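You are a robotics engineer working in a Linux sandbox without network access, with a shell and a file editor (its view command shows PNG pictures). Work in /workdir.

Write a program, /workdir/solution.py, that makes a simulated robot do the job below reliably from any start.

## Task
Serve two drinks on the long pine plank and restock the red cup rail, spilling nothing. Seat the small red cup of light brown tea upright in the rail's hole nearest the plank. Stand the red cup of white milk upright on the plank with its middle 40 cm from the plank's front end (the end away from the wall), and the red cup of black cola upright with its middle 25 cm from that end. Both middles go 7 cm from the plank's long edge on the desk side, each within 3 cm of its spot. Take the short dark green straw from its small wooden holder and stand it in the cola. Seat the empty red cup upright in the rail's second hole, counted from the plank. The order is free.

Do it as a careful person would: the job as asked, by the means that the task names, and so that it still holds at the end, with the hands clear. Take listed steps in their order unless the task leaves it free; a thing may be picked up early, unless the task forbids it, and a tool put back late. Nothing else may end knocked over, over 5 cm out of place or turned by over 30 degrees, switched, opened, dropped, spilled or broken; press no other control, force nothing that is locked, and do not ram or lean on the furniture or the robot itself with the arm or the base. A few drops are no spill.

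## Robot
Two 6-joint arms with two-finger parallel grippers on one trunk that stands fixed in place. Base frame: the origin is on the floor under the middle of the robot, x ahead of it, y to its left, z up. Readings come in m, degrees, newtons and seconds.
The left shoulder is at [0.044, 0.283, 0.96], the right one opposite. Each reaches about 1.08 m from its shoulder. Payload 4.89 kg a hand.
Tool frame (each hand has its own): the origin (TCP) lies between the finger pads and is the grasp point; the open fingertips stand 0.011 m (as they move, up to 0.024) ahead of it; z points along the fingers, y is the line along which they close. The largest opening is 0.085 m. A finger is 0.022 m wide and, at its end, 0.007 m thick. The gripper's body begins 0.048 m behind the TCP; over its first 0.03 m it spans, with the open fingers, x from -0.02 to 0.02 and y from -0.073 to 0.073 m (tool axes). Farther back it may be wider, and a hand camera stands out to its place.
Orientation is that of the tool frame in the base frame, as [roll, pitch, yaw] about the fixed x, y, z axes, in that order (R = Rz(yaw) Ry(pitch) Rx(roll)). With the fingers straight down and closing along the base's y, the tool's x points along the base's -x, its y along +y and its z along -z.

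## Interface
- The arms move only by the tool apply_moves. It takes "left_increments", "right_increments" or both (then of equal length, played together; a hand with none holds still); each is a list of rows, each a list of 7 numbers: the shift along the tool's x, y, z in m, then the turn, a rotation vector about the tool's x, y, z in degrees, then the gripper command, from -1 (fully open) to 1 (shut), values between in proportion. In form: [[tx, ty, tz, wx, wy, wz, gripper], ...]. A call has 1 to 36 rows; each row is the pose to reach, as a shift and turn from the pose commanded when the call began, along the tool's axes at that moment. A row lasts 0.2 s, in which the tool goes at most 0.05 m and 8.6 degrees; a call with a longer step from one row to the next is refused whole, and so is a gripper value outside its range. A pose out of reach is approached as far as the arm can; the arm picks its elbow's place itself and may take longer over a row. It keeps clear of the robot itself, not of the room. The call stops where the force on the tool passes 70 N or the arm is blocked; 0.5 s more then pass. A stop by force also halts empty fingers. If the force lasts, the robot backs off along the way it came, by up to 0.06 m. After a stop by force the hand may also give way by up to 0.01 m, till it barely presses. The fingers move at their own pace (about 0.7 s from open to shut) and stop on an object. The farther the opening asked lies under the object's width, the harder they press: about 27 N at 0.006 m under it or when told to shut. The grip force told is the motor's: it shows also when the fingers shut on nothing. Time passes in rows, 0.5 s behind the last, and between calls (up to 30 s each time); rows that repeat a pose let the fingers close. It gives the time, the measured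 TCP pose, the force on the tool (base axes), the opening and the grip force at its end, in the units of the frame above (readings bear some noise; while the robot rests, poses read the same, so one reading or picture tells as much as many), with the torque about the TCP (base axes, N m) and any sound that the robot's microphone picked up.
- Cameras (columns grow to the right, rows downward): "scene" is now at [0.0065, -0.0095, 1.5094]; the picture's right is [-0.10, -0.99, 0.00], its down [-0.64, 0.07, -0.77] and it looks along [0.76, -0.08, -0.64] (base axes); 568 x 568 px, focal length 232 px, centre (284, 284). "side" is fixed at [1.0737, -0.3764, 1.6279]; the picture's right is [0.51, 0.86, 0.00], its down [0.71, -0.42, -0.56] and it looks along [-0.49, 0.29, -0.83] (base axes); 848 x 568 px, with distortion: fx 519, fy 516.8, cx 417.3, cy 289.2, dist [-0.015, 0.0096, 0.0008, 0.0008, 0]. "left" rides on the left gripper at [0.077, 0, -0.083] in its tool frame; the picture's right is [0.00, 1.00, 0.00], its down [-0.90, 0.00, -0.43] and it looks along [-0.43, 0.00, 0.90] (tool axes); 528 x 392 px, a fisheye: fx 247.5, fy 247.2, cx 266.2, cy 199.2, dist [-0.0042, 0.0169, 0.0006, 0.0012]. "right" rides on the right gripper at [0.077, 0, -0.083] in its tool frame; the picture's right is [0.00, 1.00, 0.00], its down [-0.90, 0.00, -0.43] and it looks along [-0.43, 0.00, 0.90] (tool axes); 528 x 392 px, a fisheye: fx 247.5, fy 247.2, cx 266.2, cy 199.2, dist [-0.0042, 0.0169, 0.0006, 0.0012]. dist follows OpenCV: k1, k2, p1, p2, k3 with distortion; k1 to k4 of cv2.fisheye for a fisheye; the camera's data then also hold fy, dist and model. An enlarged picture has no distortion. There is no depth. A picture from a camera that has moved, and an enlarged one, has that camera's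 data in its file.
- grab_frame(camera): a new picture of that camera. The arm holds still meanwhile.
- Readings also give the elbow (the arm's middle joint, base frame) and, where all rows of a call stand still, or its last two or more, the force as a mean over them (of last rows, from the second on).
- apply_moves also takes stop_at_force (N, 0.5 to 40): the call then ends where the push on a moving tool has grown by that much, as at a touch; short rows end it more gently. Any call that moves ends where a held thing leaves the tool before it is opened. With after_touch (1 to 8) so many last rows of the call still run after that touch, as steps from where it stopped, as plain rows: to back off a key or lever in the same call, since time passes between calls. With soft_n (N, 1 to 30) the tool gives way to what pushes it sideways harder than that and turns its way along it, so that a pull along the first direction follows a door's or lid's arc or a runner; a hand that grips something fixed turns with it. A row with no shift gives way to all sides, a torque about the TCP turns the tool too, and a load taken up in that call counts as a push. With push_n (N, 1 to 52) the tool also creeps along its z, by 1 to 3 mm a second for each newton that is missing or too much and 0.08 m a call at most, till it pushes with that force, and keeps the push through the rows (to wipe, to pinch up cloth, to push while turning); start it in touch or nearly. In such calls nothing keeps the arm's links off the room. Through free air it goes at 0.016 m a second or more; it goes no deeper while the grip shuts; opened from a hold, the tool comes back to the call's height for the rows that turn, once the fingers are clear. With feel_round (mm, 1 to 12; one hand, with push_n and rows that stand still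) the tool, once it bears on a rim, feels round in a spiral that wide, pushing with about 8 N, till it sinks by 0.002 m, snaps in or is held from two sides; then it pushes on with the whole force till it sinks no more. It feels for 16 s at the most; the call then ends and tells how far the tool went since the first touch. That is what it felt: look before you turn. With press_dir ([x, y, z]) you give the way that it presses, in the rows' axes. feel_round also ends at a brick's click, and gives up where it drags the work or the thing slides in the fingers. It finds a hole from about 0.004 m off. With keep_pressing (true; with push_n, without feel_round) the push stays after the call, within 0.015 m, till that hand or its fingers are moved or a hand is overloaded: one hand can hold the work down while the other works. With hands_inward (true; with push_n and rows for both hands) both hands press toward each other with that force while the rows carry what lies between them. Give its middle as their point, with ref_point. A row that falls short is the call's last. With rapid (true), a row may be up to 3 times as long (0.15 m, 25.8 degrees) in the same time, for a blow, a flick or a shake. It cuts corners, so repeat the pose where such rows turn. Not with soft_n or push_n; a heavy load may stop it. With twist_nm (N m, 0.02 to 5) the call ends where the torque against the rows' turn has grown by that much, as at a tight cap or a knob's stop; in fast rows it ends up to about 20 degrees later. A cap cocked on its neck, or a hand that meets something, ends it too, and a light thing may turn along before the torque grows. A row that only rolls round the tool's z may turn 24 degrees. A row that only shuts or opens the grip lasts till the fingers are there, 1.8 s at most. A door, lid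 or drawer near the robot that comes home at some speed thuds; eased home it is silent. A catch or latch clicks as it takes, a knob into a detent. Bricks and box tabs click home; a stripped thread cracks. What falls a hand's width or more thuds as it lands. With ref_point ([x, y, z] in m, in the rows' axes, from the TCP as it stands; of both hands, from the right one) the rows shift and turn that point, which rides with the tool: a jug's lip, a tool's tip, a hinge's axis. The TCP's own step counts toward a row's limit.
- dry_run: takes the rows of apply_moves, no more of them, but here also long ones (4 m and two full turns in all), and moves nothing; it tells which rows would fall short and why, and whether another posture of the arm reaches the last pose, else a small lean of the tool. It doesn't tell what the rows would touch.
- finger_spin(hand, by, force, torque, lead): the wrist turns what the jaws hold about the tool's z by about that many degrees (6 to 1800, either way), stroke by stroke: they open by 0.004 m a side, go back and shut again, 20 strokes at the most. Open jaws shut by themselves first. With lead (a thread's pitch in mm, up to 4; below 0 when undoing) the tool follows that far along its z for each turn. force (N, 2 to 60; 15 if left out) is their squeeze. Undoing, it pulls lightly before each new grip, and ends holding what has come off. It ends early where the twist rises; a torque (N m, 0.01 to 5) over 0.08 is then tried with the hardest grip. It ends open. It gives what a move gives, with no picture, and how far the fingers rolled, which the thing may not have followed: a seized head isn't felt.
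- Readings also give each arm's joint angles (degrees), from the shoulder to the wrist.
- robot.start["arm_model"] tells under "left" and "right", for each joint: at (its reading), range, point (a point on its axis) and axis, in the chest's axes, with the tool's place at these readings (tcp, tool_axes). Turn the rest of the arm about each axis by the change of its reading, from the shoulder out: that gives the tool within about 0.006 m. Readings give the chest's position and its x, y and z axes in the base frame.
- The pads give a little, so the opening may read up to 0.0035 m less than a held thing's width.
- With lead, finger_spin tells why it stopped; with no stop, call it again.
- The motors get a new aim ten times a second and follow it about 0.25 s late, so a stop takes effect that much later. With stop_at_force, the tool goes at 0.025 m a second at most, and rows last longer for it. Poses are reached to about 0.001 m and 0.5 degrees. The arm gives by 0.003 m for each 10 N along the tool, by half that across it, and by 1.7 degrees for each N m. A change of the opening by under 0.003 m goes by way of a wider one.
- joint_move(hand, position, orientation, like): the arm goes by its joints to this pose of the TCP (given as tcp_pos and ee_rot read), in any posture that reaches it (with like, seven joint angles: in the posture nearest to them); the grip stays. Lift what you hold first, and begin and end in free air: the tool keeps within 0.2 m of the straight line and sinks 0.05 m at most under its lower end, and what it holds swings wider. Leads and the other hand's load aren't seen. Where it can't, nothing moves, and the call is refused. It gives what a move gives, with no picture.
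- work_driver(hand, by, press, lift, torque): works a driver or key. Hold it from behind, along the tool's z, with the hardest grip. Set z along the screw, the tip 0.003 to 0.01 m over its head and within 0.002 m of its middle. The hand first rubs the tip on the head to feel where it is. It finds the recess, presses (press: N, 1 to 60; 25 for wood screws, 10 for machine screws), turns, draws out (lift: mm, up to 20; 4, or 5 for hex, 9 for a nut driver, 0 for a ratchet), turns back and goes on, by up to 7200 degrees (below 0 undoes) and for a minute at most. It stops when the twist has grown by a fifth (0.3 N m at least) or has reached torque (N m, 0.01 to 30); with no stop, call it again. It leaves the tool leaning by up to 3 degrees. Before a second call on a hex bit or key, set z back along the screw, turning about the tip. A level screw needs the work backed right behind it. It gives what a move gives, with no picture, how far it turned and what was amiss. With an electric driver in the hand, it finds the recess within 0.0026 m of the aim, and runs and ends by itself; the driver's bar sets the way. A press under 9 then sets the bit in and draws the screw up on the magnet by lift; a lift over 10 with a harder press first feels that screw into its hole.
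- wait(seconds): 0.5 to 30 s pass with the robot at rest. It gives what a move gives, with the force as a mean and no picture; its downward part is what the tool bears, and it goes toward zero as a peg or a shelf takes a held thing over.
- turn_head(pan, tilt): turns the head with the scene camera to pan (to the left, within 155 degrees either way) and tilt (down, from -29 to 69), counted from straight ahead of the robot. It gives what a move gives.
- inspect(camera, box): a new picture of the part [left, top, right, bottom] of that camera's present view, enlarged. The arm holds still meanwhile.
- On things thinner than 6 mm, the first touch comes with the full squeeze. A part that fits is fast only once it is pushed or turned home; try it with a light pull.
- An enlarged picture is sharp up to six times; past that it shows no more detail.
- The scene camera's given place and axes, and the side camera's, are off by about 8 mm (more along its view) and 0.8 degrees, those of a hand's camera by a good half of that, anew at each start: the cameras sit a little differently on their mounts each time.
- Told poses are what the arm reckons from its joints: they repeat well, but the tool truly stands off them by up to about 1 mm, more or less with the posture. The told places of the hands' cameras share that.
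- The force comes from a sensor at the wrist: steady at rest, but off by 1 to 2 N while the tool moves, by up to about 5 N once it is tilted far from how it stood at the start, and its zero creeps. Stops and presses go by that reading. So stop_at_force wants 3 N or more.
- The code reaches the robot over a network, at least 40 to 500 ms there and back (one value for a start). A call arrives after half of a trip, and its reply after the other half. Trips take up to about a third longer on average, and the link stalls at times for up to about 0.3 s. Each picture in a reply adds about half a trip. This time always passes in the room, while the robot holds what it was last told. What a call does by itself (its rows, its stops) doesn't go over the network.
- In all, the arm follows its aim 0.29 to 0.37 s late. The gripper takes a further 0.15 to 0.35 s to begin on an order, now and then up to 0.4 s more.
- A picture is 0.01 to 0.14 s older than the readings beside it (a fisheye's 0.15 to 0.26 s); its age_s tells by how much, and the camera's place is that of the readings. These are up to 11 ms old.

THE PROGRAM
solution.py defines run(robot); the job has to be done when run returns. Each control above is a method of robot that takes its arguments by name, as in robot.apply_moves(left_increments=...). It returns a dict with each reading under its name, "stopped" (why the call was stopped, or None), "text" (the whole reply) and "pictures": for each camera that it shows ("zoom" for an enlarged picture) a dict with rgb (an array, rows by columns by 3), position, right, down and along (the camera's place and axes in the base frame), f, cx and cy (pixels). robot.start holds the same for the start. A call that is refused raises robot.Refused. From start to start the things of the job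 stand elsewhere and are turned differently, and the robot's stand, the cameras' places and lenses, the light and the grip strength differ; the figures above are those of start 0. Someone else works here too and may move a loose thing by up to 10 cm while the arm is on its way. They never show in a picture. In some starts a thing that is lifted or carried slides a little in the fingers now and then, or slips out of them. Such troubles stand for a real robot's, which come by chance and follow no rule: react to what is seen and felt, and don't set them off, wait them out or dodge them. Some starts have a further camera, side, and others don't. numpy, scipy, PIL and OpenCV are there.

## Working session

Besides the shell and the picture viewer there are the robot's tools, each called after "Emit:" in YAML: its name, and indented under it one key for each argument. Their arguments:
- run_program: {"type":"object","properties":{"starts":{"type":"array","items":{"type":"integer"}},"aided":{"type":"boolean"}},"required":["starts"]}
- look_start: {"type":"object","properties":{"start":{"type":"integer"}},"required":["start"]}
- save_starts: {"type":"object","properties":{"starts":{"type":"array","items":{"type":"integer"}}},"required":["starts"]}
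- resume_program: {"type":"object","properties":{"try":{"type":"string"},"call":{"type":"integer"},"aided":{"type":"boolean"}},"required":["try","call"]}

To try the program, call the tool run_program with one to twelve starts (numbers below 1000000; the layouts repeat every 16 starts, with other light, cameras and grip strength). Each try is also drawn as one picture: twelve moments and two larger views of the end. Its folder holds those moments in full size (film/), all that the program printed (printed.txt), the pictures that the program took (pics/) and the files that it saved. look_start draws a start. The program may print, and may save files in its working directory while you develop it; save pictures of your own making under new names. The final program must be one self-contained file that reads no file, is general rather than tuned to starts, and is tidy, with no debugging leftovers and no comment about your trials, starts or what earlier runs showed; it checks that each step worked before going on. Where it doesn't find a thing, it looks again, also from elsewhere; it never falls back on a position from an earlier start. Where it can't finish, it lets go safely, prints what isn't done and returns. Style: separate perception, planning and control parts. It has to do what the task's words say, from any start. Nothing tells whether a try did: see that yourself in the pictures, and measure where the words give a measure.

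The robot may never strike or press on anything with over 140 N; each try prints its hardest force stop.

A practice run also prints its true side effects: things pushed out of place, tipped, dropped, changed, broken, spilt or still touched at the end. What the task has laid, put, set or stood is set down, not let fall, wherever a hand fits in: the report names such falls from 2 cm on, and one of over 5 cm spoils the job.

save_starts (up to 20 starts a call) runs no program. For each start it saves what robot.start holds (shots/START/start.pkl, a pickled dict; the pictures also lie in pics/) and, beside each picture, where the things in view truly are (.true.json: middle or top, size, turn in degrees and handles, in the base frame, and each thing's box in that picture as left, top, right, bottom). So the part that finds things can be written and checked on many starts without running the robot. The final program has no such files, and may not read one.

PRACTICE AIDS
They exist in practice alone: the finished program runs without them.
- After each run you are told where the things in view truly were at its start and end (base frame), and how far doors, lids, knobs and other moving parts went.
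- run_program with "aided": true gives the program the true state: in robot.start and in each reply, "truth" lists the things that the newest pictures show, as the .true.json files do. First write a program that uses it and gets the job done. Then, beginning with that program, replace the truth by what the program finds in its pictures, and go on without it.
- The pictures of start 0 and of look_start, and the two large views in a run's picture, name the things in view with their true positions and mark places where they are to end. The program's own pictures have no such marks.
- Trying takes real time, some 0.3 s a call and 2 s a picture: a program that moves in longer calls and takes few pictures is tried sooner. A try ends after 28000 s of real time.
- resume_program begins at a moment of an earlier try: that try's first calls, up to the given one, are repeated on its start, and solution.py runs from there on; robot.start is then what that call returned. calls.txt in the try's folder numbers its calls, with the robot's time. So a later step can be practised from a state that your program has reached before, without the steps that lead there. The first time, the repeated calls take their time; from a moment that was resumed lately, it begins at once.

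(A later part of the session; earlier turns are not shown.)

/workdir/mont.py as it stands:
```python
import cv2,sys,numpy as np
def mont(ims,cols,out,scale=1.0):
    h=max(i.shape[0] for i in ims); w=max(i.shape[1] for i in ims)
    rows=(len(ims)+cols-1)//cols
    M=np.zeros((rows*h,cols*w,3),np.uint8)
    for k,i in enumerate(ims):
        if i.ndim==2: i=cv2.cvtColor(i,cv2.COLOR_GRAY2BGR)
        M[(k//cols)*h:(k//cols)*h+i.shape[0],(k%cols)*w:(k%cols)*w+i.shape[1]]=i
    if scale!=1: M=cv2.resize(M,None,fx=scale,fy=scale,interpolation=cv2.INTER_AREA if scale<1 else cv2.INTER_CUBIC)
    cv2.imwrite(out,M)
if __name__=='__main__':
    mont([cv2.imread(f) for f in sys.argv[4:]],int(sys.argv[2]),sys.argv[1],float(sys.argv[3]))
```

Emit:
run_program:
  starts: [0]
  aided: true

```text
start 0: the program ran to its end; ended at 14 s after 15 calls; force stops 0; side effects: none; picture: runs/002_start0/film.png
truly, at the start (base frame, m): blue-marked cup middle [0.601, -0.274, 0.832], turned -116.0 degrees; fourth cup rail hole top [0.567, -0.115, 0.775], turned -90.0 degrees; cup middle [0.569, -0.022, 0.799], turned 10.0 degrees; serving plank top [0.8, -0.23, 0.808], turned -90.0 degrees; cup middle [0.563, 0.066, 0.799], turned -40.0 degrees; short stirring straw middle [0.671, 0.175, 0.791], turned -50.0 degrees; cup middle [0.726, 0.007, 0.774], turned 129.0 degrees; third cup rail hole top [0.569, -0.022, 0.775], turned -90.0 degrees; straw holder middle [0.668, 0.179, 0.764], turned -50.0 degrees
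truly, at the end (base frame, m): blue-marked cup middle [0.601, -0.274, 0.832], turned -116.0 degrees; fourth cup rail hole top [0.567, -0.115, 0.775], turned -90.0 degrees; cup middle [0.569, -0.022, 0.799], turned 10.0 degrees; serving plank top [0.8, -0.23, 0.808], turned -90.0 degrees; cup middle [0.563, 0.066, 0.799], turned -40.0 degrees; short stirring straw middle [0.671, 0.175, 0.791], turned -50.0 degrees; cup middle [0.726, 0.007, 0.774], turned 129.0 degrees; third cup rail hole top [0.569, -0.022, 0.775], turned -90.0 degrees; straw holder middle [0.668, 0.179, 0.764], turned -50.0 degrees; usb connector middle [0.888, 0.203, 0.755], turned -74.0 degrees; barrel connector middle [0.892, 0.248, 0.755], turned -115.0 degrees; glass bowl middle [1.115, 0.153, 0.793], turned -90.0 degrees; foam bowl middle [1.16, -0.055, 0.773], turned -90.0 degrees; measuring spoon middle [1.144, -0.168, 0.859], turned 86.0 degrees; spoon rest middle [1.142, -0.221, 0.834], turned -106.0 degrees
 a turn about the tool's z of", 'chest position', 'chest axes', 'head pan, tilt', 'truth', 'pictures'] {}
---
2.21 times; it has an f, cx and cy of its own
['stopped', 'text', '2.21 times; it has an f, cx and cy of its own', 'truth', 'pictures'] {'zoom': ['position', 'right', 'down', 'along', 'f', 'cx', 'cy', 'age_s', 'rgb']}
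---
t: 6.7
left_tcp_pos: [0.6003, 0.3502, 1.0495]
left_ee_rot: [-179.9, 0.2, -179.9]
left_contact_force: [-0.4, -0.2, -0.3]
left_ft_torque: [0.03, -0.05, 0.01]
left_gripper_width: 0.0853
left_finger_force: 0.1
left_joint angles: [-6.9, 6.2, 0.0, 97.2, 103.6, 89.8, -6.9]
left_elbow: [0.107, 0.4192, 1.382]
right_tcp_pos: [0.6398, -0.2741, 0.9297]
right_ee_rot: [180.0, 0.0, -180.0]
right_contact_force: [-0.1, -0.7, -0.2]
right_ft_torque: [0.11, -0.01, 0.0]
right_gripper_width: 0.0853
right_finger_force: 0.0
right_joint angles: [1.2, 19.1, 0.0, 99.8, 119.0, 90.0, 1.2]
right_elbow: [0.199, -0.41, 1.362]
left joints allow a turn about the tool's z of: [160.0, -180.0]
chest position: [0.0001, 0.0001, 0.9598]
chest axes: [[1.0, 0.0001, -0.0001], [-0.0001, 1.0, -0.0001], [0.0001, 0.0001, 1.0]]
head pan, tilt: [-5.9, 40.1]
['stopped', 'text', 't', 'left_tcp_pos', 'left_ee_rot', 'left_contact_force', 'left_ft_torque', 'left_gripper_width', 'left_finger_force', 'left_joint angles', 'left_elbow', 'right_tcp_pos', 'right_ee_rot', 'right_contact_force', 'right_ft_torque', 'right_gripper_width', 'right_finger_force', 'right_joint angles', 'right_elbow', "left joints allow a turn about the tool's z of", 'chest position', 'chest axes', 'head pan, tilt', 'truth', 'pictures'] {}
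---
2.21 times; it has an f, cx and cy of its own
['stopped', 'text', '2.21 times; it has an f, cx and cy of its own', 'truth', 'pictures'] {'zoom': ['position', 'right', 'down', 'along', 'f', 'cx', 'cy', 'age_s', 'rgb']}
---
2.21 times; it has an f, cx and cy of its own
['stopped', 'text', '2.21 times; it has an f, cx and cy of its own', 'truth', 'pictures'] {'zoom': ['position', 'right', 'down', 'along', 'f', 'cx', 'cy', 'age_s', 'rgb']}
---
2.21 times; it has an f, cx and cy of its own
['stopped', 'text', '2.21 times; it has an f, cx and cy of its own', 'truth', 'pictures'] {'zoom': ['position', 'right', 'down', 'along', 'f', 'cx', 'cy', 'age_s', 'rgb']}
---
2.21 times; it has an f, cx and cy of its own
['stopped', 'text', '2.21 times; it has an f, cx and cy of its own', 'truth', 'pictures'] {'zoom': ['position', 'right', 'down', 'along', 'f', 'cx', 'cy', 'age_s', 'rgb']}
---
```

```bash
cd /workdir; ls runs runs/002_start0 runs/002_start0/pics; cat runs/002_start0/calls.txt; head -40 runs/002_start0/printed.txt | cut -c1-300; for f in runs/002_start0/pics/*zoom.json; do cat $f; echo; done; python3 mont.py v/a.png 4 1 $(ls runs/002_start0/pics/*.png | grep -v 000_)
```

```text
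runs:
002_start0

runs/002_start0:
calls.txt
film
film.png
log.pkl
pics
printed.txt
solution.py

runs/002_start0/pics:
000_left.json
000_left.png
000_right.json
000_right.png
000_scene.json
000_scene.png
000_side.json
000_side.png
001_zoom.json
001_zoom.png
003_right.json
003_right.png
004_zoom.json
004_zoom.png
006_zoom.json
006_zoom.png
010_zoom.json
010_zoom.png
012_zoom.json
012_zoom.png
014_zoom.json
014_zoom.png
017_zoom.json
017_zoom.png
1 0.1 s inspect
2 1.9 s apply_moves
3 2.0 s grab_frame
4 2.2 s inspect
5 4.4 s apply_moves
6 4.5 s inspect
7 6.7 s apply_moves
8 8.5 s apply_moves
9 8.6 s inspect
10 10.0 s apply_moves
11 10.1 s inspect
12 11.5 s apply_moves
13 11.6 s inspect
14 13.5 s apply_moves
15 13.6 s inspect
3.34 times; it has an f, cx and cy of its own
['stopped', 'text', '3.34 times; it has an f, cx and cy of its own', 'truth', 'pictures'] {'zoom': ['position', 'right', 'down', 'along', 'f', 'cx', 'cy', 'age_s', 'rgb']}
---
t: 1.9
left_tcp_pos: [0.5637, 0.2269, 1.1181]
left_ee_rot: [-180.0, 0.1, -179.9]
left_contact_force: [0.3, -0.9, -0.1]
left_ft_torque: [0.12, 0.06, -0.01]
left_gripper_width: 0.0853
left_finger_force: 0.1
left_joint angles: [6.6, 4.2, 0.0, 89.3, 93.5, 90.0, 6.7]
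left_elbow: [0.09, 0.4089, 1.3839]
right_tcp_pos: [0.6397, -0.2739, 0.9296]
right_ee_rot: [-179.9, -0.2, -180.0]
right_contact_force: [-0.1, -0.7, -0.4]
right_ft_torque: [0.1, -0.03, 0.02]
right_gripper_width: 0.0853
right_finger_force: 0.0
right_joint angles: [1.2, 19.2, 0.0, 99.6, 118.7, 90.1, 1.2]
right_elbow: [0.2, -0.4099, 1.3609]
right joints allow a turn about the tool's z of: [170.0, -170.0]
chest position: [-0.0, 0.0001, 0.9598]
chest axes: [[1.0, 0.0001, 0.0], [-0.0001, 1.0, -0.0001], [0.0, 0.0001, 1.0]]
head pan, tilt: [-5.8, 40.1]
['stopped', 'text', 't', 'left_tcp_pos', 'left_ee_rot', 'left_contact_force', 'left_ft_torque', 'left_gripper_width', 'left_finger_force', 'left_joint angles', 'left_elbow', 'right_tcp_pos', 'right_ee_rot', 'right_contact_force', 'right_ft_torque', 'right_gripper_width', 'right_finger_force', 'right
---
taken
['stopped', 'text', 'taken', 'truth', 'pictures'] {'right': ['position', 'right', 'down', 'along', 'f', 'cx', 'cy', 'fy', 'dist', 'model', 'age_s', 'rgb']}
---
2.21 times; it has an f, cx and cy of its own
['stopped', 'text', '2.21 times; it has an f, cx and cy of its own', 'truth', 'pictures'] {'zoom': ['position', 'right', 'down', 'along', 'f', 'cx', 'cy', 'age_s', 'rgb']}
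---
t: 4.4
left_tcp_pos: [0.6991, 0.1749, 0.8996]
left_ee_rot: [179.9, -0.1, 180.0]
left_contact_force: [-0.8, 0.2, 0.1]
left_ft_torque: [-0.06, -0.1, 0.0]
left_gripper_width: 0.0853
left_finger_force: 0.1
left_joint angles: [9.7, 31.7, 0.0, 85.5, 117.1, 90.0, 9.7]
{"position": [0.0065, -0.0095, 1.5094], "right": [-0.1019, -0.9948, 0.0], "down": [-0.6405, 0.0656, -0.7651], "along": [0.7611, -0.078, -0.6439], "f": 773.6, "cx": 280.7, "cy": 230.5, "age_s": 0.046}
{"position": [0.5625, -0.2728, 1.0131], "right": [-0.0003, 1.0, -0.0013], "down": [0.9025, 0.0008, 0.4308], "along": [0.4308, -0.001, -0.9025], "f": 546.5, "cx": 264.4, "cy": 375.1, "age_s": 0.257}
{"position": [0.6212, 0.1743, 0.9813], "right": [-0.0006, 1.0, -0.0004], "down": [0.9033, 0.0007, 0.4291], "along": [0.4291, -0.0001, -0.9033], "f": 546.5, "cx": 264.4, "cy": 375.1, "age_s": 0.2}
{"position": [0.5332, -0.1128, 1.0036], "right": [0.0, 1.0, -0.0025], "down": [0.9024, 0.0011, 0.4309], "along": [0.4309, -0.0022, -0.9024], "f": 546.5, "cx": 264.4, "cy": 375.1, "age_s": 0.247}
{"position": [0.5324, -0.0205, 1.0046], "right": [-0.0004, 1.0, -0.0024], "down": [0.9026, 0.0015, 0.4306], "along": [0.4306, -0.002, -0.9026], "f": 546.5, "cx": 264.4, "cy": 375.1, "age_s": 0.25}
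{"position": [0.5329, 0.0666, 1.0036], "right": [-0.0002, 1.0, 0.0059], "down": [0.902, -0.0023, 0.4315], "along": [0.4315, 0.0053, -0.902], "f": 546.5, "cx": 264.4, "cy": 375.1, "age_s": 0.243}
{"position": [0.6936, 0.0072, 0.9833], "right": [-0.0008, 1.0, -0.0021], "down": [0.9047, 0.0016, 0.426], "along": [0.426, -0.0015, -0.9047], "f": 546.5, "cx": 264.4, "cy": 375.1, "age_s": 0.255}
```

View /workdir/v/a.png

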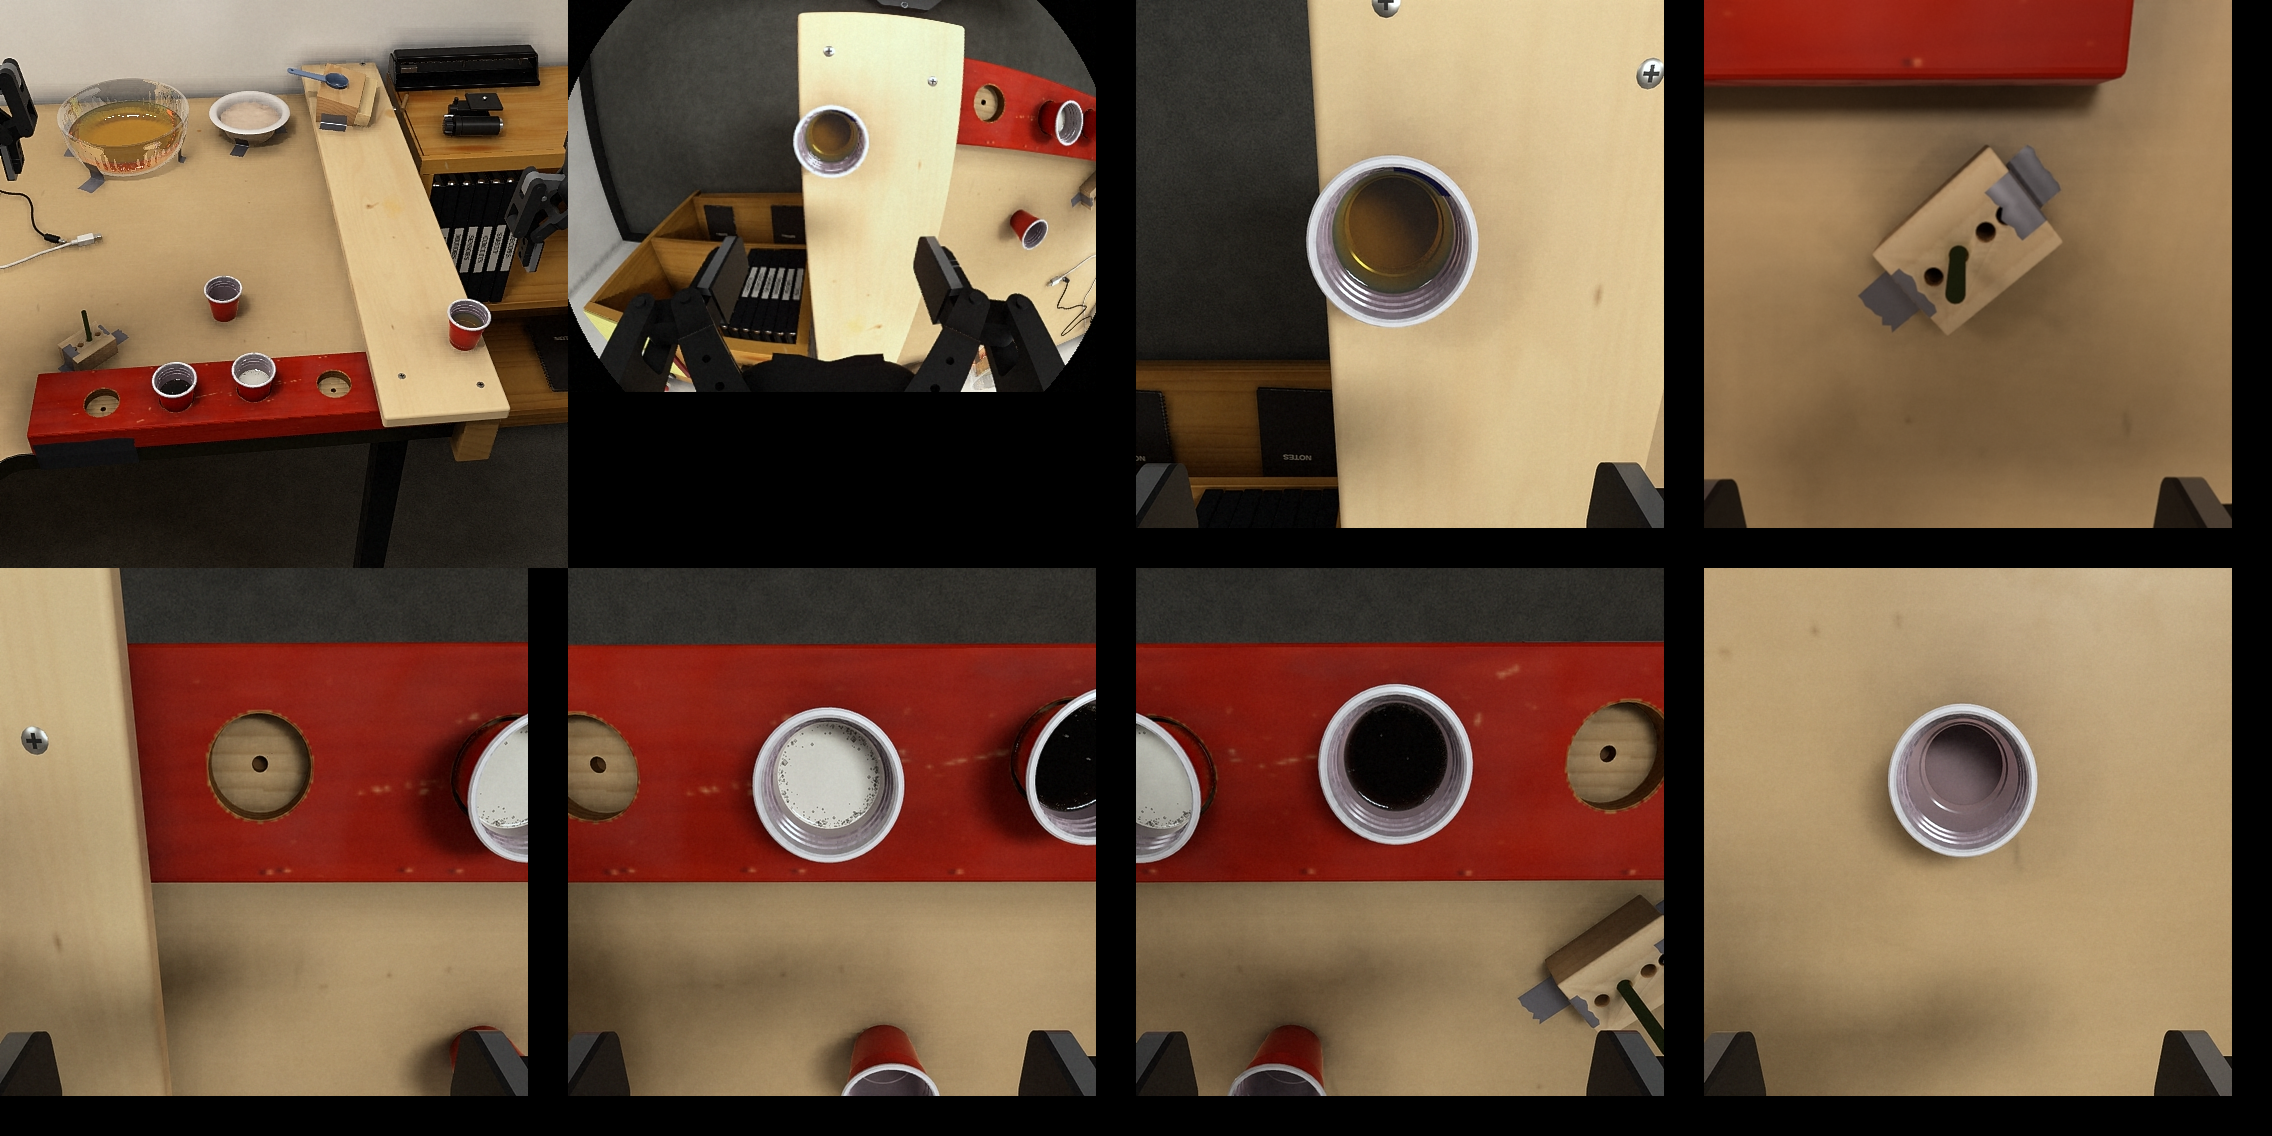

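```bash
cd /workdir; cat > base.py <<'E'
import numpy as np, cv2, pickle
from scipy.spatial.transform import Rotation as Rot

def down(yaw=0.0, pitch=0.0, roll=0.0):
    """fingers down; yaw about base z; pitch>0 leans fingers forward"""
    return Rot.from_euler('ZYX', [yaw, -pitch, roll], degrees=True) * Rot.from_euler('xyz', [180, 0, 180], degrees=True)
CAM=np.array([0.077,0,-0.083])
def g(w): return float(np.clip(1-2*w/0.085,-1,1))
class Arm:
    def __init__(s, robot, side, st):
        s.r, s.side, s.st, s.grip = robot, side, st, -1.0
        s.p,s.R=s.pos,s.rot
    @property
    def pos(s): return np.array(s.st['last'][s.side + '_tcp_pos'])
    @property
    def rot(s): return Rot.from_euler('xyz', s.st['last'][s.side + '_ee_rot'], degrees=True)
    @property
    def width(s): return s.st['last'][s.side+'_gripper_width']
    def go(s, p=None, R=None, width=None, v=0.045, w=8, hold=1, ease=True, tag='', **kw):
        p0, R0 = s.p, s.R
        p = p0 if p is None else np.array(p, float); R = R0 if R is None else R
        if width is not None: s.grip = g(width)
        d = R0.inv().apply(p - p0); rv = (R0.inv() * R).as_rotvec(degrees=True)
        k=1.5 if ease else 1
        n = int(max(1, np.ceil(k*np.linalg.norm(d) / v), np.ceil(k*np.linalg.norm(rv) / w), np.ceil(np.sqrt(6*np.linalg.norm(d)/0.3)/0.2)))
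        u=np.arange(1,n+1)/n
        if ease: u=u*u*(3-2*u)
        rows = [[*(d * t), *(rv * t), s.grip] for t in u]
        rows += [rows[-1]] * hold
        o = s.r.apply_moves(**{s.side + '_increments': [[float(x) for x in r] for r in rows]}, **kw)
        s.st['last'] = o
        s.p,s.R=p,R
        print(f"{o['t']:6.1f} {tag:10s} pos {s.pos} err {np.round((s.pos-p)*1000,1)} rot {np.round((s.rot*R.inv()).as_rotvec(degrees=True),1)} w {s.width} ff {o[s.side+'_finger_force']} F {o[s.side+'_contact_force']} stop {o['stopped']}",[ (k,o[k]) for k in o if not k.startswith(('left','right','chest','head')) and k not in('t','text','stopped','truth','pictures')] or '')
        if o['stopped'] or np.linalg.norm(s.pos-p)>0.004: s.p=s.pos; s.R=s.rot
        return o
E
cat base.py > solution.py; cat >> solution.py <<'E'
def run(robot):
    st={'last':robot.start}
    L,R=Arm(robot,'left',st),Arm(robot,'right',st)
    log=[]
    def things():
        t=st['last']['truth']
        return t['things'] if isinstance(t,dict) else t
    def pic(tag,box=None,cam='right'):
        o=robot.inspect(camera=cam,box=box) if box else robot.grab_frame(camera=cam)
        p=list(o['pictures'].values())[0]
        log.append(dict(tag=tag,pic=p,truth=o['truth'],tcp=R.pos,rot=R.rot.as_matrix(),width=R.width))
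        st['last']=dict(st['last'],truth=o['truth'])
    def near(p,name='cup'):
        c=[t for t in things() if t['name'].endswith(name)]
        return min(c,key=lambda t:np.linalg.norm(np.array(t['centre'])-p))
    def show(p,name='cup'):
        try:
            t=near(p,name); print('      ->',t['name'],t['centre'],'tilt',t['tilt'],'rel',np.round(np.array(t['centre'])-R.pos,4))
        except ValueError: print('      -> none')
    T=things(); print(T)
    by=lambda n:[t for t in T if t['name']==n]
    h1=np.array(by('fourth cup rail hole')[0]['top']); h2=np.array(by('third cup rail hole')[0]['top']); pl=np.array(by('serving plank')[0]['top'])
    tea=np.array(by('blue-marked cup')[0]['centre']); milk=np.array(near(h2)['centre']); cola=np.array(near(h2+[0,.09,0])['centre']); emp=np.array(min(by('cup'),key=lambda t:t['centre'][2])['centre'])
    straw=np.array(by('short stirring straw')[0]['centre'])
    L.go([0.42,0.52,1.15],down())
    c=h2+[0,0.04,0.013]
    def view(cam,Rr,tag):
        R.go(np.array(cam)-Rr.apply(CAM),Rr,hold=2,tag=tag); pic(tag)
    view(c+[0.05,-0.05,0.33],down(0),'s0')
    view(c+[-0.08,0.0,0.25],down(0,15),'s1')
    view(c+[0.03,-0.06,0.25],down(80,0),'s2')
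    view(c+[0.08,0.04,0.25],down(0,-25),'s3')
    view(c+[0.03,0.0,0.25],down(-80,0),'s4')
    view(pl+[-0.25,0,0.25],down(0,-10),'p0')
    view(pl+[-0.05,0,0.25],down(0,-20),'p1')
    Y=down(90)
    for name,src,dst in (('tea',tea,h1),('milk',milk,pl+[0.1,0,0]),('cola',cola,pl+[-0.05,0,0]),('empty',emp,h2)):
        for attempt in range(3):
            print('==',name)
            R.go([*src[:2]+[0,0.03],0.93],Y,width=0.075,hold=2,tag='over'); pic(name+'_over'); show(src)
            src=np.array(near(src)['centre']); top=src[2]+0.0235
            R.go([*src[:2],top+0.035],Y,hold=2,tag='hover'); pic(name+'_hover'); show(src)
            if np.linalg.norm(np.array(near(src)['centre'])-src)>0.003: src=np.array(near(src)['centre']); continue
            R.go([*src[:2],top-0.002],Y,tag='down'); pic(name+'_down'); show(src)
            if np.linalg.norm(np.array(near(src)['centre'])-src)>0.003: R.go(R.p+[0,0,.06]); src=np.array(near(src)['centre']); continue
            R.go(width=0.043,hold=2,tag='close'); show(src)
            R.go([*src[:2],0.90],tag='lift',hold=2); pic(name+'_held'); show(R.pos)
            if R.st['last']['stopped']: src=np.array(near(R.pos)['centre']); R.go([*R.p[:2],0.93]); continue
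            R.go([*dst[:2],0.90],v=0.03,tag='carry'); show(R.pos)
            if R.st['last']['stopped']: pic('lost'); src=np.array(near(R.pos)['centre']); continue
            R.go(dst+[0,0,0.045+0.02],tag='lower',hold=2); pic(name+'_low'); show(R.pos)
            R.go(dst+[0,0,0.045-0.005],v=0.002,ease=False,hold=0,stop_at_force=3,tag='touch'); show(R.pos)
            R.go(width=0.07,hold=1,tag='open'); show(R.pos)
            R.go([*dst[:2],0.93],Y,tag='up',hold=2); pic(name+'_done'); show(dst)
            break
    print('== straw')
    for k,(yaw,pitch) in enumerate(((0,20),(90,20),(45,20))):
        Y=down(yaw,pitch)
        R.go(straw+[0,0,0.12]-Y.apply([0,0,0.02]),Y,width=0.085,hold=2,tag='sview'); pic('straw%d'%k); pic('strawz%d'%k,[166,40,366,240])
    s=np.array(near(straw,'straw')['centre']); tip=s+[0,0,0.035]
    gp=tip-[0,0,0.009]-Y.apply([0,0,0.014])
    R.go(gp+[0,0,0.04],Y,width=0.03,tag='hover',hold=2); pic('straw_hover')
    R.go(gp,Y,tag='down'); show(s,'straw')
    R.go(width=0.0,hold=2,tag='close'); show(s,'straw')
    R.go(gp+[0,0,0.13],tag='lift',hold=2); pic('straw_held'); show(s,'straw')
    dst=pl+[-0.05,0,0]; off=gp-(s-[0,0,0.035])
    R.go([*(dst+off)[:2],R.p[2]],tag='carry',hold=2); pic('straw_over'); show(s,'straw')
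    R.go(dst+off+[0,0,0.004],tag='lower',hold=2); pic('straw_in'); show(s,'straw')
    R.go(width=0.02,hold=2,tag='open'); show(s,'straw')
    R.go(R.p+[0,0,0.08],tag='up',hold=2); pic('straw_done'); show(s,'straw')
    R.go(dst+[0.03,0,0.13],down(),width=0.085,hold=3); pic('straw_done2'); pic('straw_done2z',[166,60,366,260]); show(s,'straw')
    pickle.dump(log,open('log.pkl','wb'))
E
```

```text
(no output)
```

Emit:
run_program:
  starts: [0]
  aided: true

```text
start 0: the program ran to its end; ended at 181 s after 104 calls; force stops 0; side effects: none; picture: runs/003_start0/film.png
truly, at the start (base frame, m): blue-marked cup middle [0.601, -0.274, 0.832], turned -116.0 degrees; fourth cup rail hole top [0.567, -0.115, 0.775], turned -90.0 degrees; cup middle [0.569, -0.022, 0.799], turned 10.0 degrees; serving plank top [0.8, -0.23, 0.808], turned -90.0 degrees; cup middle [0.563, 0.066, 0.799], turned -40.0 degrees; short stirring straw middle [0.671, 0.175, 0.791], turned -50.0 degrees; cup middle [0.726, 0.007, 0.774], turned 129.0 degrees; third cup rail hole top [0.569, -0.022, 0.775], turned -90.0 degrees; straw holder middle [0.668, 0.179, 0.764], turned -50.0 degrees
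truly, at the end (base frame, m): blue-marked cup middle [0.567, -0.115, 0.799], turned -116.0 degrees; fourth cup rail hole top [0.567, -0.115, 0.775], turned -90.0 degrees; cup middle [0.899, -0.231, 0.832], turned 12.0 degrees; serving plank top [0.8, -0.23, 0.808], turned -90.0 degrees; cup middle [0.751, -0.23, 0.832], turned -39.0 degrees; short stirring straw middle [0.745, -0.235, 0.843], turned -58.0 degrees; cup middle [0.569, -0.021, 0.799], turned 129.0 degrees; third cup rail hole top [0.569, -0.022, 0.775], turned -90.0 degrees; tripod head knob middle [1.073, -0.382, 0.803], turned to 0.0 degrees (shut 0.0, open 270.0); measuring spoon middle [1.144, -0.168, 0.859], turned 86.0 degrees; spoon rest middle [1.142, -0.221, 0.834], turned -106.0 degrees; tripod head middle [1.085, -0.424, 0.815], turned -94.0 degrees; tripod head plate middle [1.096, -0.445, 0.833], turned to 0.0 degrees (shut 0.0, open 180.0); foam bowl middle [1.16, -0.055, 0.773], turned -90.0 degrees
truly, parts that move: tripod head plate turns from 0 (shut) to 180 (open) degrees: 0 at the start, 0 to 0 on the way, 0 at the end; tripod head knob turns from 0 (shut) to 270 (open) degrees: 0 at the start, 0 to 0 on the way, 0 at the end; hole punch lever turns from 0 (shut) to 20 (open) degrees: -0 at the start, -0 to -0 on the way, -0 at the end
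 -0.3 -0.2] rot [ 0.1 -0.1  0.2] w 0.0707 ff 0.1 F [0.3, -0.3, -0.2] stop None 
      -> cup [0.569, -0.021, 0.799] tilt 0 rel [ 0.0006  0.0013 -0.1308]
== straw
 147.4 sview      pos [0.6636 0.1754 0.9293] err [-0.6  0.4 -0.5] rot [-0.2  0.  -0.1] w 0.0853 ff 0.1 F [0.5, 0.2, -0.3] stop None 
 152.3 sview      pos [0.6704 0.1683 0.9297] err [-0.6  0.1 -0.1] rot [-0.1 -0.1 -0. ] w 0.0853 ff 0.1 F [0.7, -0.3, -0.7] stop None 
 155.8 sview      pos [0.6648 0.1703 0.9299] err [-1.4  0.1  0.1] rot [ 0.1 -0.1  0. ] w 0.0853 ff 0.0 F [0.5, 0.1, -0.8] stop None 
 158.6 hover      pos [0.6665 0.172  0.8698] err [-1.1  0.4 -0.4] rot [-0.4 -0.1 -0. ] w 0.0301 ff 0.1 F [1.2, -0.3, 0.1] stop None 
 160.8 down       pos [0.6671 0.1717 0.8301] err [-0.5  0.1 -0.1] rot [-0.4 -0.1 -0. ] w 0.0301 ff 0.0 F [0.7, -0.3, -0.4] stop None 
      -> short stirring straw [0.671, 0.175, 0.791] tilt 0 rel [ 0.0039  0.0033 -0.0391]
 162.7 close      pos [0.6671 0.1717 0.8302] err [-0.5  0.1  0. ] rot [-0.4 -0.1 -0. ] w 0.0059 ff 25.4 F [0.8, -0.2, -0.4] stop None 
      -> short stirring straw [0.671, 0.175, 0.791] tilt 0 rel [ 0.0039  0.0033 -0.0392]
 165.7 lift       pos [0.6666 0.1714 0.9601] err [-1.  -0.2 -0.1] rot [-0.4 -0.1 -0. ] w 0.0059 ff 25.4 F [1.0, -0.4, -0.8] stop None 
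      -> short stirring straw [0.67, 0.175, 0.921] tilt 0 rel [ 0.0034  0.0036 -0.0391]
 170.0 carry      pos [ 0.7464 -0.2333  0.9609] err [-0.2  0.1  0.7] rot [-0.2 -0.2  0.1] w 0.0059 ff 25.4 F [0.3, 0.5, -0.6] stop None 
      -> short stirring straw [0.75, -0.229, 0.922] tilt 0 rel [ 0.0036  0.0043 -0.0389]
 172.7 lower      pos [ 0.7466 -0.2329  0.8873] err [-0.   0.5  1.1] rot [-0.2 -0.2  0.1] w 0.0059 ff 25.5 F [0.8, -0.2, -0.3] stop None 
      -> short stirring straw [0.75, -0.229, 0.848] tilt 0 rel [ 0.0034  0.0039 -0.0393]
 174.6 open       pos [ 0.7466 -0.2329  0.8873] err [-0.   0.5  1.1] rot [-0.2 -0.2  0.1] w 0.0201 ff 0.0 F [0.8, -0.2, -0.5] stop None 
      -> short stirring straw [0.745, -0.235, 0.843] tilt 33 rel [-0.0016 -0.0021 -0.0443]
 177.1 up         pos [ 0.7466 -0.2332  0.9673] err [-0.   0.2  1.1] rot [-0.2 -0.2  0.1] w 0.0201 ff 0.1 F [0.1, -0.8, -0.9] stop None 
      -> short stirring straw [0.745, -0.235, 0.843] tilt 33 rel [-0.0016 -0.0018 -0.1243]
 180.6            pos [ 0.7803 -0.2295  0.9386] err [0.3 0.5 0.6] rot [-0.1 -0.1  0.3] w 0.0849 ff 0.1 F [-0.1, -0.4, -0.5] stop None 
      -> short stirring straw [0.745, -0.235, 0.843] tilt 33 rel [-0.0353 -0.0055 -0.0956]
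```

```bash
cd /workdir; cat $(ls -d runs/* | tail -1)/printed.txt | tail -n +2 | cut -c1-260
```

```text
   3.5            pos [0.4202 0.5202 1.1498] err [ 0.2  0.2 -0.2] rot [-0.  0. -0.] w 0.0853 ff 0.0 F [-0.1, -0.7, -0.4] stop None 
   7.5 s0         pos [ 0.6961 -0.032   1.0352] err [0.1 0.  0.2] rot [-0. -0.  0.] w 0.0853 ff 0.0 F [0.1, -0.8, -0.5] stop None 
  10.7 s1         pos [0.5846 0.0184 0.9778] err [-0.3  0.4  0. ] rot [-0.   0.1 -0. ] w 0.0853 ff 0.0 F [0.5, 0.0, 0.1] stop None 
  15.2 s2         pos [0.6121 0.0335 0.955 ] err [-0.3 -0.3 -0. ] rot [-0. -0.  0.] w 0.0853 ff 0.1 F [0.0, 0.0, -0.3] stop None 
  19.7 s3         pos [0.6837 0.0579 0.9306] err [-0.  -0.1  0.4] rot [ 0.  -0.2  0.1] w 0.0853 ff 0.0 F [0.2, -0.6, -0.3] stop None 
  24.2 s4         pos [ 0.6128 -0.0577  0.9549] err [ 0.4  0.1 -0.1] rot [0.1 0.  0. ] w 0.0853 ff 0.1 F [0.4, -0.1, -0.5] stop None 
  28.7 p0         pos [ 0.6119 -0.2294  0.9628] err [ 0.5  0.6 -0.1] rot [-0.2  0.1 -0.2] w 0.0853 ff 0.1 F [0.4, -0.4, -0.8] stop None 
  32.0 p1         pos [ 0.7943 -0.2297  0.9536] err [ 0.3  0.3 -0.1] rot [-0.   0.  -0.1] w 0.0853 ff 0.1 F [0.2, -1.0, -0.7] stop None 
== tea
  36.9 over       pos [ 0.6016 -0.2441  0.9303] err [ 0.6 -0.1  0.3] rot [ 0.   0.3 -0.3] w 0.0753 ff 0.0 F [0.9, -0.5, -0.2] stop None 
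      -> blue-marked cup [0.601, -0.274, 0.832] tilt 0 rel [-0.0006 -0.0299 -0.0983]
  39.3 hover      pos [ 0.601  -0.2739  0.8905] err [0.  0.1 0. ] rot [ 0.  -0.1  0.2] w 0.0753 ff 0.1 F [0.0, -0.1, -0.1] stop None 
      -> blue-marked cup [0.601, -0.274, 0.832] tilt 0 rel [ 0.     -0.0001 -0.0585]
  41.4 down       pos [ 0.6015 -0.2739  0.854 ] err [0.5 0.1 0.5] rot [ 0.  -0.1  0.2] w 0.0753 ff 0.0 F [0.4, -0.3, 0.1] stop None 
      -> blue-marked cup [0.601, -0.274, 0.832] tilt 0 rel [-0.0005 -0.0001 -0.022 ]
  43.5 close      pos [ 0.6014 -0.274   0.8544] err [0.4 0.  0.9] rot [ 0.  -0.   0.3] w 0.0456 ff 10.0 F [0.1, -0.7, 3.0] stop None 
      -> blue-marked cup [0.601, -0.274, 0.832] tilt 0 rel [-0.0004  0.     -0.0224]
  45.7 lift       pos [ 0.6011 -0.274   0.8999] err [ 0.1  0.  -0.1] rot [ 0.  -0.1  0.2] w 0.0456 ff 10.5 F [0.5, -0.5, -1.2] stop None 
      -> blue-marked cup [0.601, -0.274, 0.877] tilt 0 rel [-0.0001  0.     -0.0229]
  48.8 carry      pos [ 0.567  -0.1147  0.9006] err [0.  0.3 0.6] rot [ 0.  -0.1  0.3] w 0.0456 ff 10.7 F [0.2, -0.4, -0.5] stop None 
      -> blue-marked cup [0.567, -0.115, 0.878] tilt 0 rel [ 0.     -0.0003 -0.0226]
  51.1 lower      pos [ 0.5668 -0.1149  0.8396] err [-0.2  0.1 -0.4] rot [ 0.  -0.1  0.2] w 0.0456 ff 10.1 F [0.4, -0.2, -0.5] stop None 
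      -> blue-marked cup [0.567, -0.115, 0.817] tilt 0 rel [ 0.0002 -0.0001 -0.0226]
  54.2 touch      pos [ 0.567  -0.1147  0.8215] err [0.  0.3 6.5] rot [ 0.  -0.1  0.2] w 0.0456 ff 10.7 F [0.2, -0.2, 0.4] stop stopped in row 12 (right hand): the force on the tool changed by as much as was asked; the commanded pose now lies on the row's line
      -> blue-marked cup [0.567, -0.115, 0.799] tilt 0 rel [ 0.     -0.0003 -0.0225]
  56.0 open       pos [ 0.567  -0.1147  0.8215] err [0. 0. 0.] rot [0. 0. 0.] w 0.0701 ff 0.1 F [0.1, -0.1, -0.2] stop None 
      -> blue-marked cup [0.567, -0.115, 0.799] tilt 0 rel [ 0.     -0.0003 -0.0225]
  58.7 up         pos [ 0.5672 -0.1154  0.93  ] err [ 0.2 -0.4  0. ] rot [ 0.1  0.3 -0.3] w 0.0701 ff 0.0 F [0.4, 0.6, -0.6] stop None 
      -> blue-marked cup [0.567, -0.115, 0.799] tilt 0 rel [-0.0002  0.0004 -0.131 ]
== milk
  61.6 over       pos [0.5699 0.0079 0.9295] err [ 0.9 -0.1 -0.5] rot [ 0.1  0.3 -0.2] w 0.0753 ff 0.1 F [0.0, -0.8, -1.0] stop None 
      -> cup [0.569, -0.022, 0.799] tilt 0 rel [-0.0009 -0.0299 -0.1305]
  64.3 hover      pos [ 0.5697 -0.0224  0.8578] err [ 0.7 -0.4  0.3] rot [ 0.1  0.3 -0.3] w 0.0753 ff 0.1 F [0.2, -0.4, -0.1] stop None 
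      -> cup [0.569, -0.022, 0.799] tilt 0 rel [-0.0007  0.0004 -0.0588]
  66.4 down       pos [ 0.5696 -0.0222  0.8208] err [ 0.6 -0.2  0.3] rot [ 0.1  0.3 -0.3] w 0.0753 ff 0.1 F [0.0, -0.7, -0.5] stop None 
      -> cup [0.569, -0.022, 0.799] tilt 0 rel [-0.0006  0.0002 -0.0218]
  69.1 close      pos [ 0.5697 -0.0222  0.8212] err [ 0.7 -0.2  0.7] rot [ 0.1  0.3 -0.2] w 0.045 ff 7.6 F [0.1, 0.0, 2.2] stop None 
      -> cup [0.57, -0.022, 0.799] tilt 0 rel [ 0.0003  0.0002 -0.0222]
  71.7 lift       pos [ 0.5694 -0.0223  0.9004] err [ 0.4 -0.3  0.4] rot [ 0.1  0.3 -0.2] w 0.0453 ff 5.2 F [-0.1, -0.5, -0.9] stop None 
      -> cup [0.569, -0.022, 0.878] tilt 0 rel [-0.0004  0.0003 -0.0224]
  76.8 carry      pos [ 0.8996 -0.2313  0.8994] err [-0.4 -1.3 -0.6] rot [ 0.1 -0.1 -0.2] w 0.0453 ff 5.8 F [0.0, 0.0, -0.5] stop None 
      -> cup [0.9, -0.231, 0.877] tilt 0 rel [ 0.0004  0.0003 -0.0224]
  78.8 lower      pos [ 0.8996 -0.2312  0.8729] err [-0.4 -1.2 -0.1] rot [ 0.1 -0.2 -0.2] w 0.0453 ff 5.5 F [0.3, -0.3, -0.5] stop None 
      -> cup [0.9, -0.231, 0.85] tilt 0 rel [ 0.0004  0.0002 -0.0229]
  82.1 touch      pos [ 0.8995 -0.2311  0.854 ] err [-0.5 -1.1  6. ] rot [ 0.1 -0.1 -0.2] w 0.045 ff 6.0 F [0.1, -0.5, -0.3] stop stopped in row 12 (right hand): the force on the tool changed by as much as was asked; the commanded pose now lies on the row's li
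      -> cup [0.899, -0.231, 0.832] tilt 0 rel [-0.0005  0.0001 -0.022 ]
  83.6 open       pos [ 0.8995 -0.2311  0.854 ] err [0. 0. 0.] rot [0. 0. 0.] w 0.0704 ff 0.1 F [0.2, -0.3, -0.8] stop None 
      -> cup [0.899, -0.231, 0.832] tilt 0 rel [-0.0005  0.0001 -0.022 ]
  86.1 up         pos [ 0.9005 -0.2298  0.9295] err [ 0.5  0.2 -0.5] rot [ 0.1 -0.1 -0.2] w 0.0704 ff 0.1 F [0.8, -0.1, -0.5] stop None 
      -> cup [0.899, -0.231, 0.832] tilt 0 rel [-0.0015 -0.0012 -0.0975]
== cola
  90.7 over       pos [0.5632 0.0953 0.9307] err [ 0.2 -0.7  0.7] rot [-0.   0.2  0.2] w 0.0756 ff 0.1 F [0.3, -0.5, -0.6] stop None 
      -> cup [0.563, 0.066, 0.799] tilt 0 rel [-0.0002 -0.0293 -0.1317]
  93.4 hover      pos [0.5635 0.0654 0.8577] err [ 0.5 -0.6  0.2] rot [-0.   0.2  0.2] w 0.0756 ff 0.2 F [0.3, -0.6, -0.2] stop None 
      -> cup [0.563, 0.066, 0.799] tilt 0 rel [-0.0005  0.0006 -0.0587]
  95.5 down       pos [0.5633 0.0653 0.8209] err [ 0.3 -0.7  0.4] rot [-0.   0.2  0.2] w 0.0756 ff 0.1 F [-0.1, -0.3, -0.1] stop None 
      -> cup [0.563, 0.066, 0.799] tilt 0 rel [-0.0003  0.0007 -0.0219]
  98.2 close      pos [0.5633 0.0655 0.8217] err [ 0.3 -0.5  1.2] rot [-0.   0.3  0.2] w 0.0453 ff 7.6 F [0.7, -0.1, 2.6] stop None 
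      -> cup [0.563, 0.066, 0.799] tilt 0 rel [-0.0003  0.0005 -0.0227]
 100.7 lift       pos [0.5636 0.0656 0.9007] err [ 0.6 -0.4  0.7] rot [-0.   0.2  0.2] w 0.0453 ff 7.6 F [0.9, -0.7, -1.3] stop None 
      -> cup [0.563, 0.066, 0.878] tilt 0 rel [-0.0006  0.0004 -0.0227]
 105.5 carry      pos [ 0.7503 -0.231   0.9005] err [ 0.3 -1.   0.5] rot [-0.   0.2  0.2] w 0.0453 ff 7.6 F [0.0, 0.1, -0.7] stop None 
      -> cup [0.75, -0.23, 0.877] tilt 0 rel [-0.0003  0.001  -0.0235]
 107.4 lower      pos [ 0.7502 -0.2307  0.8738] err [ 0.2 -0.7  0.8] rot [-0.   0.2  0.2] w 0.0453 ff 7.7 F [-0.1, -0.6, -0.8] stop None 
      -> cup [0.75, -0.23, 0.851] tilt 0 rel [-0.0002  0.0007 -0.0228]
 110.7 touch      pos [ 0.7507 -0.2307  0.8547] err [ 0.7 -0.7  6.7] rot [-0.   0.2  0.2] w 0.0453 ff 7.4 F [-0.1, -0.4, -0.1] stop stopped in row 12 (right hand): the force on the tool changed by as much as was asked; the commanded pose now lies on the row's 
      -> cup [0.751, -0.23, 0.832] tilt 0 rel [ 0.0003  0.0007 -0.0227]
 112.4 open       pos [ 0.7507 -0.2307  0.8547] err [0. 0. 0.] rot [0. 0. 0.] w 0.0704 ff 0.0 F [-0.4, -0.1, -0.1] stop None 
      -> cup [0.751, -0.23, 0.832] tilt 0 rel [ 0.0003  0.0007 -0.0227]
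 115.0 up         pos [ 0.7497 -0.2298  0.93  ] err [-0.3  0.2  0. ] rot [ 0.   0.1 -0.3] w 0.0704 ff 0.2 F [0.2, -0.7, -0.7] stop None 
      -> cup [0.751, -0.23, 0.832] tilt 0 rel [ 0.0013 -0.0002 -0.098 ]
== empty
 118.8 over       pos [0.7265 0.0374 0.9295] err [ 0.5  0.4 -0.5] rot [ 0.   0.1 -0.3] w 0.0756 ff 0.0 F [-0.1, -0.6, -0.6] stop None 
      -> cup [0.726, 0.007, 0.774] tilt 0 rel [-0.0005 -0.0304 -0.1555]
 121.7 hover      pos [0.7265 0.0076 0.8324] err [ 0.5  0.6 -0.1] rot [ 0.   0.1 -0.3] w 0.0756 ff 0.1 F [0.5, 0.0, -0.5] stop None 
      -> cup [0.726, 0.007, 0.774] tilt 0 rel [-0.0005 -0.0006 -0.0584]
 123.8 down       pos [0.7262 0.0073 0.7951] err [ 0.2  0.3 -0.4] rot [ 0.   0.1 -0.3] w 0.0756 ff 0.1 F [0.3, -0.1, -0.2] stop None 
      -> cup [0.726, 0.007, 0.774] tilt 0 rel [-0.0002 -0.0003 -0.0211]
 126.8 close      pos [0.7263 0.0071 0.7956] err [0.3 0.1 0.1] rot [ 0.   0.1 -0.3] w 0.0453 ff 6.4 F [0.3, -0.1, 2.0] stop None 
      -> cup [0.726, 0.007, 0.774] tilt 0 rel [-0.0003 -0.0001 -0.0216]
 129.5 lift       pos [0.7268 0.0072 0.8993] err [ 0.8  0.2 -0.7] rot [ 0.   0.1 -0.3] w 0.0453 ff 5.8 F [-0.2, 0.3, -1.3] stop None 
      -> cup [0.726, 0.007, 0.877] tilt 0 rel [-0.0008 -0.0002 -0.0223]
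 132.4 carry      pos [ 0.5692 -0.0214  0.8989] err [ 0.2  0.6 -1.1] rot [ 0.   0.1 -0.3] w 0.0453 ff 5.9 F [0.5, -0.2, -1.0] stop None 
      -> cup [0.569, -0.021, 0.877] tilt 0 rel [-0.0002  0.0004 -0.0219]
 134.8 lower      pos [ 0.5697 -0.0211  0.8396] err [ 0.7  0.9 -0.4] rot [ 0.   0.1 -0.3] w 0.0453 ff 6.4 F [0.4, -0.5, -0.1] stop None 
      -> cup [0.569, -0.021, 0.817] tilt 0 rel [-0.0007  0.0001 -0.0226]
 138.0 touch      pos [ 0.5696 -0.0209  0.8208] err [0.6 1.1 5.8] rot [ 0.   0.1 -0.3] w 0.0453 ff 6.2 F [0.5, -0.1, 0.0] stop stopped in row 12 (right hand): the force on the tool changed by as much as was asked; the commanded pose now lies on the row's line,
      -> cup [0.569, -0.021, 0.799] tilt 0 rel [-0.0006 -0.0001 -0.0218]
 139.7 open       pos [ 0.5696 -0.0209  0.8208] err [0. 0. 0.] rot [0. 0. 0.] w 0.0707 ff 0.0 F [0.3, 0.0, 0.0] stop None 
      -> cup [0.569, -0.021, 0.799] tilt 0 rel [-0.0006 -0.0001 -0.0218]
 142.5 up         pos [ 0.5684 -0.0223  0.9298] err [-0.6 -0.3 -0.2] rot [ 0.1 -0.1  0.2] w 0.0707 ff 0.1 F [0.3, -0.3, -0.2] stop None 
      -> cup [0.569, -0.021, 0.799] tilt 0 rel [ 0.0006  0.0013 -0.1308]
== straw
 147.4 sview      pos [0.6636 0.1754 0.9293] err [-0.6  0.4 -0.5] rot [-0.2  0.  -0.1] w 0.0853 ff 0.1 F [0.5, 0.2, -0.3] stop None 
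 152.3 sview      pos [0.6704 0.1683 0.9297] err [-0.6  0.1 -0.1] rot [-0.1 -0.1 -0. ] w 0.0853 ff 0.1 F [0.7, -0.3, -0.7] stop None 
 155.8 sview      pos [0.6648 0.1703 0.9299] err [-1.4  0.1  0.1] rot [ 0.1 -0.1  0. ] w 0.0853 ff 0.0 F [0.5, 0.1, -0.8] stop None 
 158.6 hover      pos [0.6665 0.172  0.8698] err [-1.1  0.4 -0.4] rot [-0.4 -0.1 -0. ] w 0.0301 ff 0.1 F [1.2, -0.3, 0.1] stop None 
 160.8 down       pos [0.6671 0.1717 0.8301] err [-0.5  0.1 -0.1] rot [-0.4 -0.1 -0. ] w 0.0301 ff 0.0 F [0.7, -0.3, -0.4] stop None 
      -> short stirring straw [0.671, 0.175, 0.791] tilt 0 rel [ 0.0039  0.0033 -0.0391]
 162.7 close      pos [0.6671 0.1717 0.8302] err [-0.5  0.1  0. ] rot [-0.4 -0.1 -0. ] w 0.0059 ff 25.4 F [0.8, -0.2, -0.4] stop None 
      -> short stirring straw [0.671, 0.175, 0.791] tilt 0 rel [ 0.0039  0.0033 -0.0392]
 165.7 lift       pos [0.6666 0.1714 0.9601] err [-1.  -0.2 -0.1] rot [-0.4 -0.1 -0. ] w 0.0059 ff 25.4 F [1.0, -0.4, -0.8] stop None 
      -> short stirring straw [0.67, 0.175, 0.921] tilt 0 rel [ 0.0034  0.0036 -0.0391]
 170.0 carry      pos [ 0.7464 -0.2333  0.9609] err [-0.2  0.1  0.7] rot [-0.2 -0.2  0.1] w 0.0059 ff 25.4 F [0.3, 0.5, -0.6] stop None 
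      -> short stirring straw [0.75, -0.229, 0.922] tilt 0 rel [ 0.0036  0.0043 -0.0389]
 172.7 lower      pos [ 0.7466 -0.2329  0.8873] err [-0.   0.5  1.1] rot [-0.2 -0.2  0.1] w 0.0059 ff 25.5 F [0.8, -0.2, -0.3] stop None 
      -> short stirring straw [0.75, -0.229, 0.848] tilt 0 rel [ 0.0034  0.0039 -0.0393]
 174.6 open       pos [ 0.7466 -0.2329  0.8873] err [-0.   0.5  1.1] rot [-0.2 -0.2  0.1] w 0.0201 ff 0.0 F [0.8, -0.2, -0.5] stop None 
      -> short stirring straw [0.745, -0.235, 0.843] tilt 33 rel [-0.0016 -0.0021 -0.0443]
 177.1 up         pos [ 0.7466 -0.2332  0.9673] err [-0.   0.2  1.1] rot [-0.2 -0.2  0.1] w 0.0201 ff 0.1 F [0.1, -0.8, -0.9] stop None 
      -> short stirring straw [0.745, -0.235, 0.843] tilt 33 rel [-0.0016 -0.0018 -0.1243]
 180.6            pos [ 0.7803 -0.2295  0.9386] err [0.3 0.5 0.6] rot [-0.1 -0.1  0.3] w 0.0849 ff 0.1 F [-0.1, -0.4, -0.5] stop None 
      -> short stirring straw [0.745, -0.235, 0.843] tilt 33 rel [-0.0353 -0.0055 -0.0956]
```

```bash
cd /workdir; cat > showlog.py <<'E'
import pickle,sys,cv2,re
from mont import mont
log=pickle.load(open(sys.argv[1]+'/log.pkl','rb'))
ims=[]
for i,e in enumerate(log):
    if 'pic' in e and re.fullmatch(sys.argv[2],e['tag']):
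        im=cv2.cvtColor(e['pic']['rgb'],cv2.COLOR_RGB2BGR); cv2.putText(im,f"{i} {e['tag']}",(5,18),0,0.6,(0,255,0),2); ims.append(im)
mont(ims,int(sys.argv[3]),'v/a.png',float(sys.argv[4]) if len(sys.argv)>4 else 1)
E
python3 showlog.py runs/003_start0 's\d|p\d|tea_.*|straw(1|_hover|_held|_over|_in|_done2)' 4 0.9; cp solution.py aided1.py
```

```text
(no output)
```

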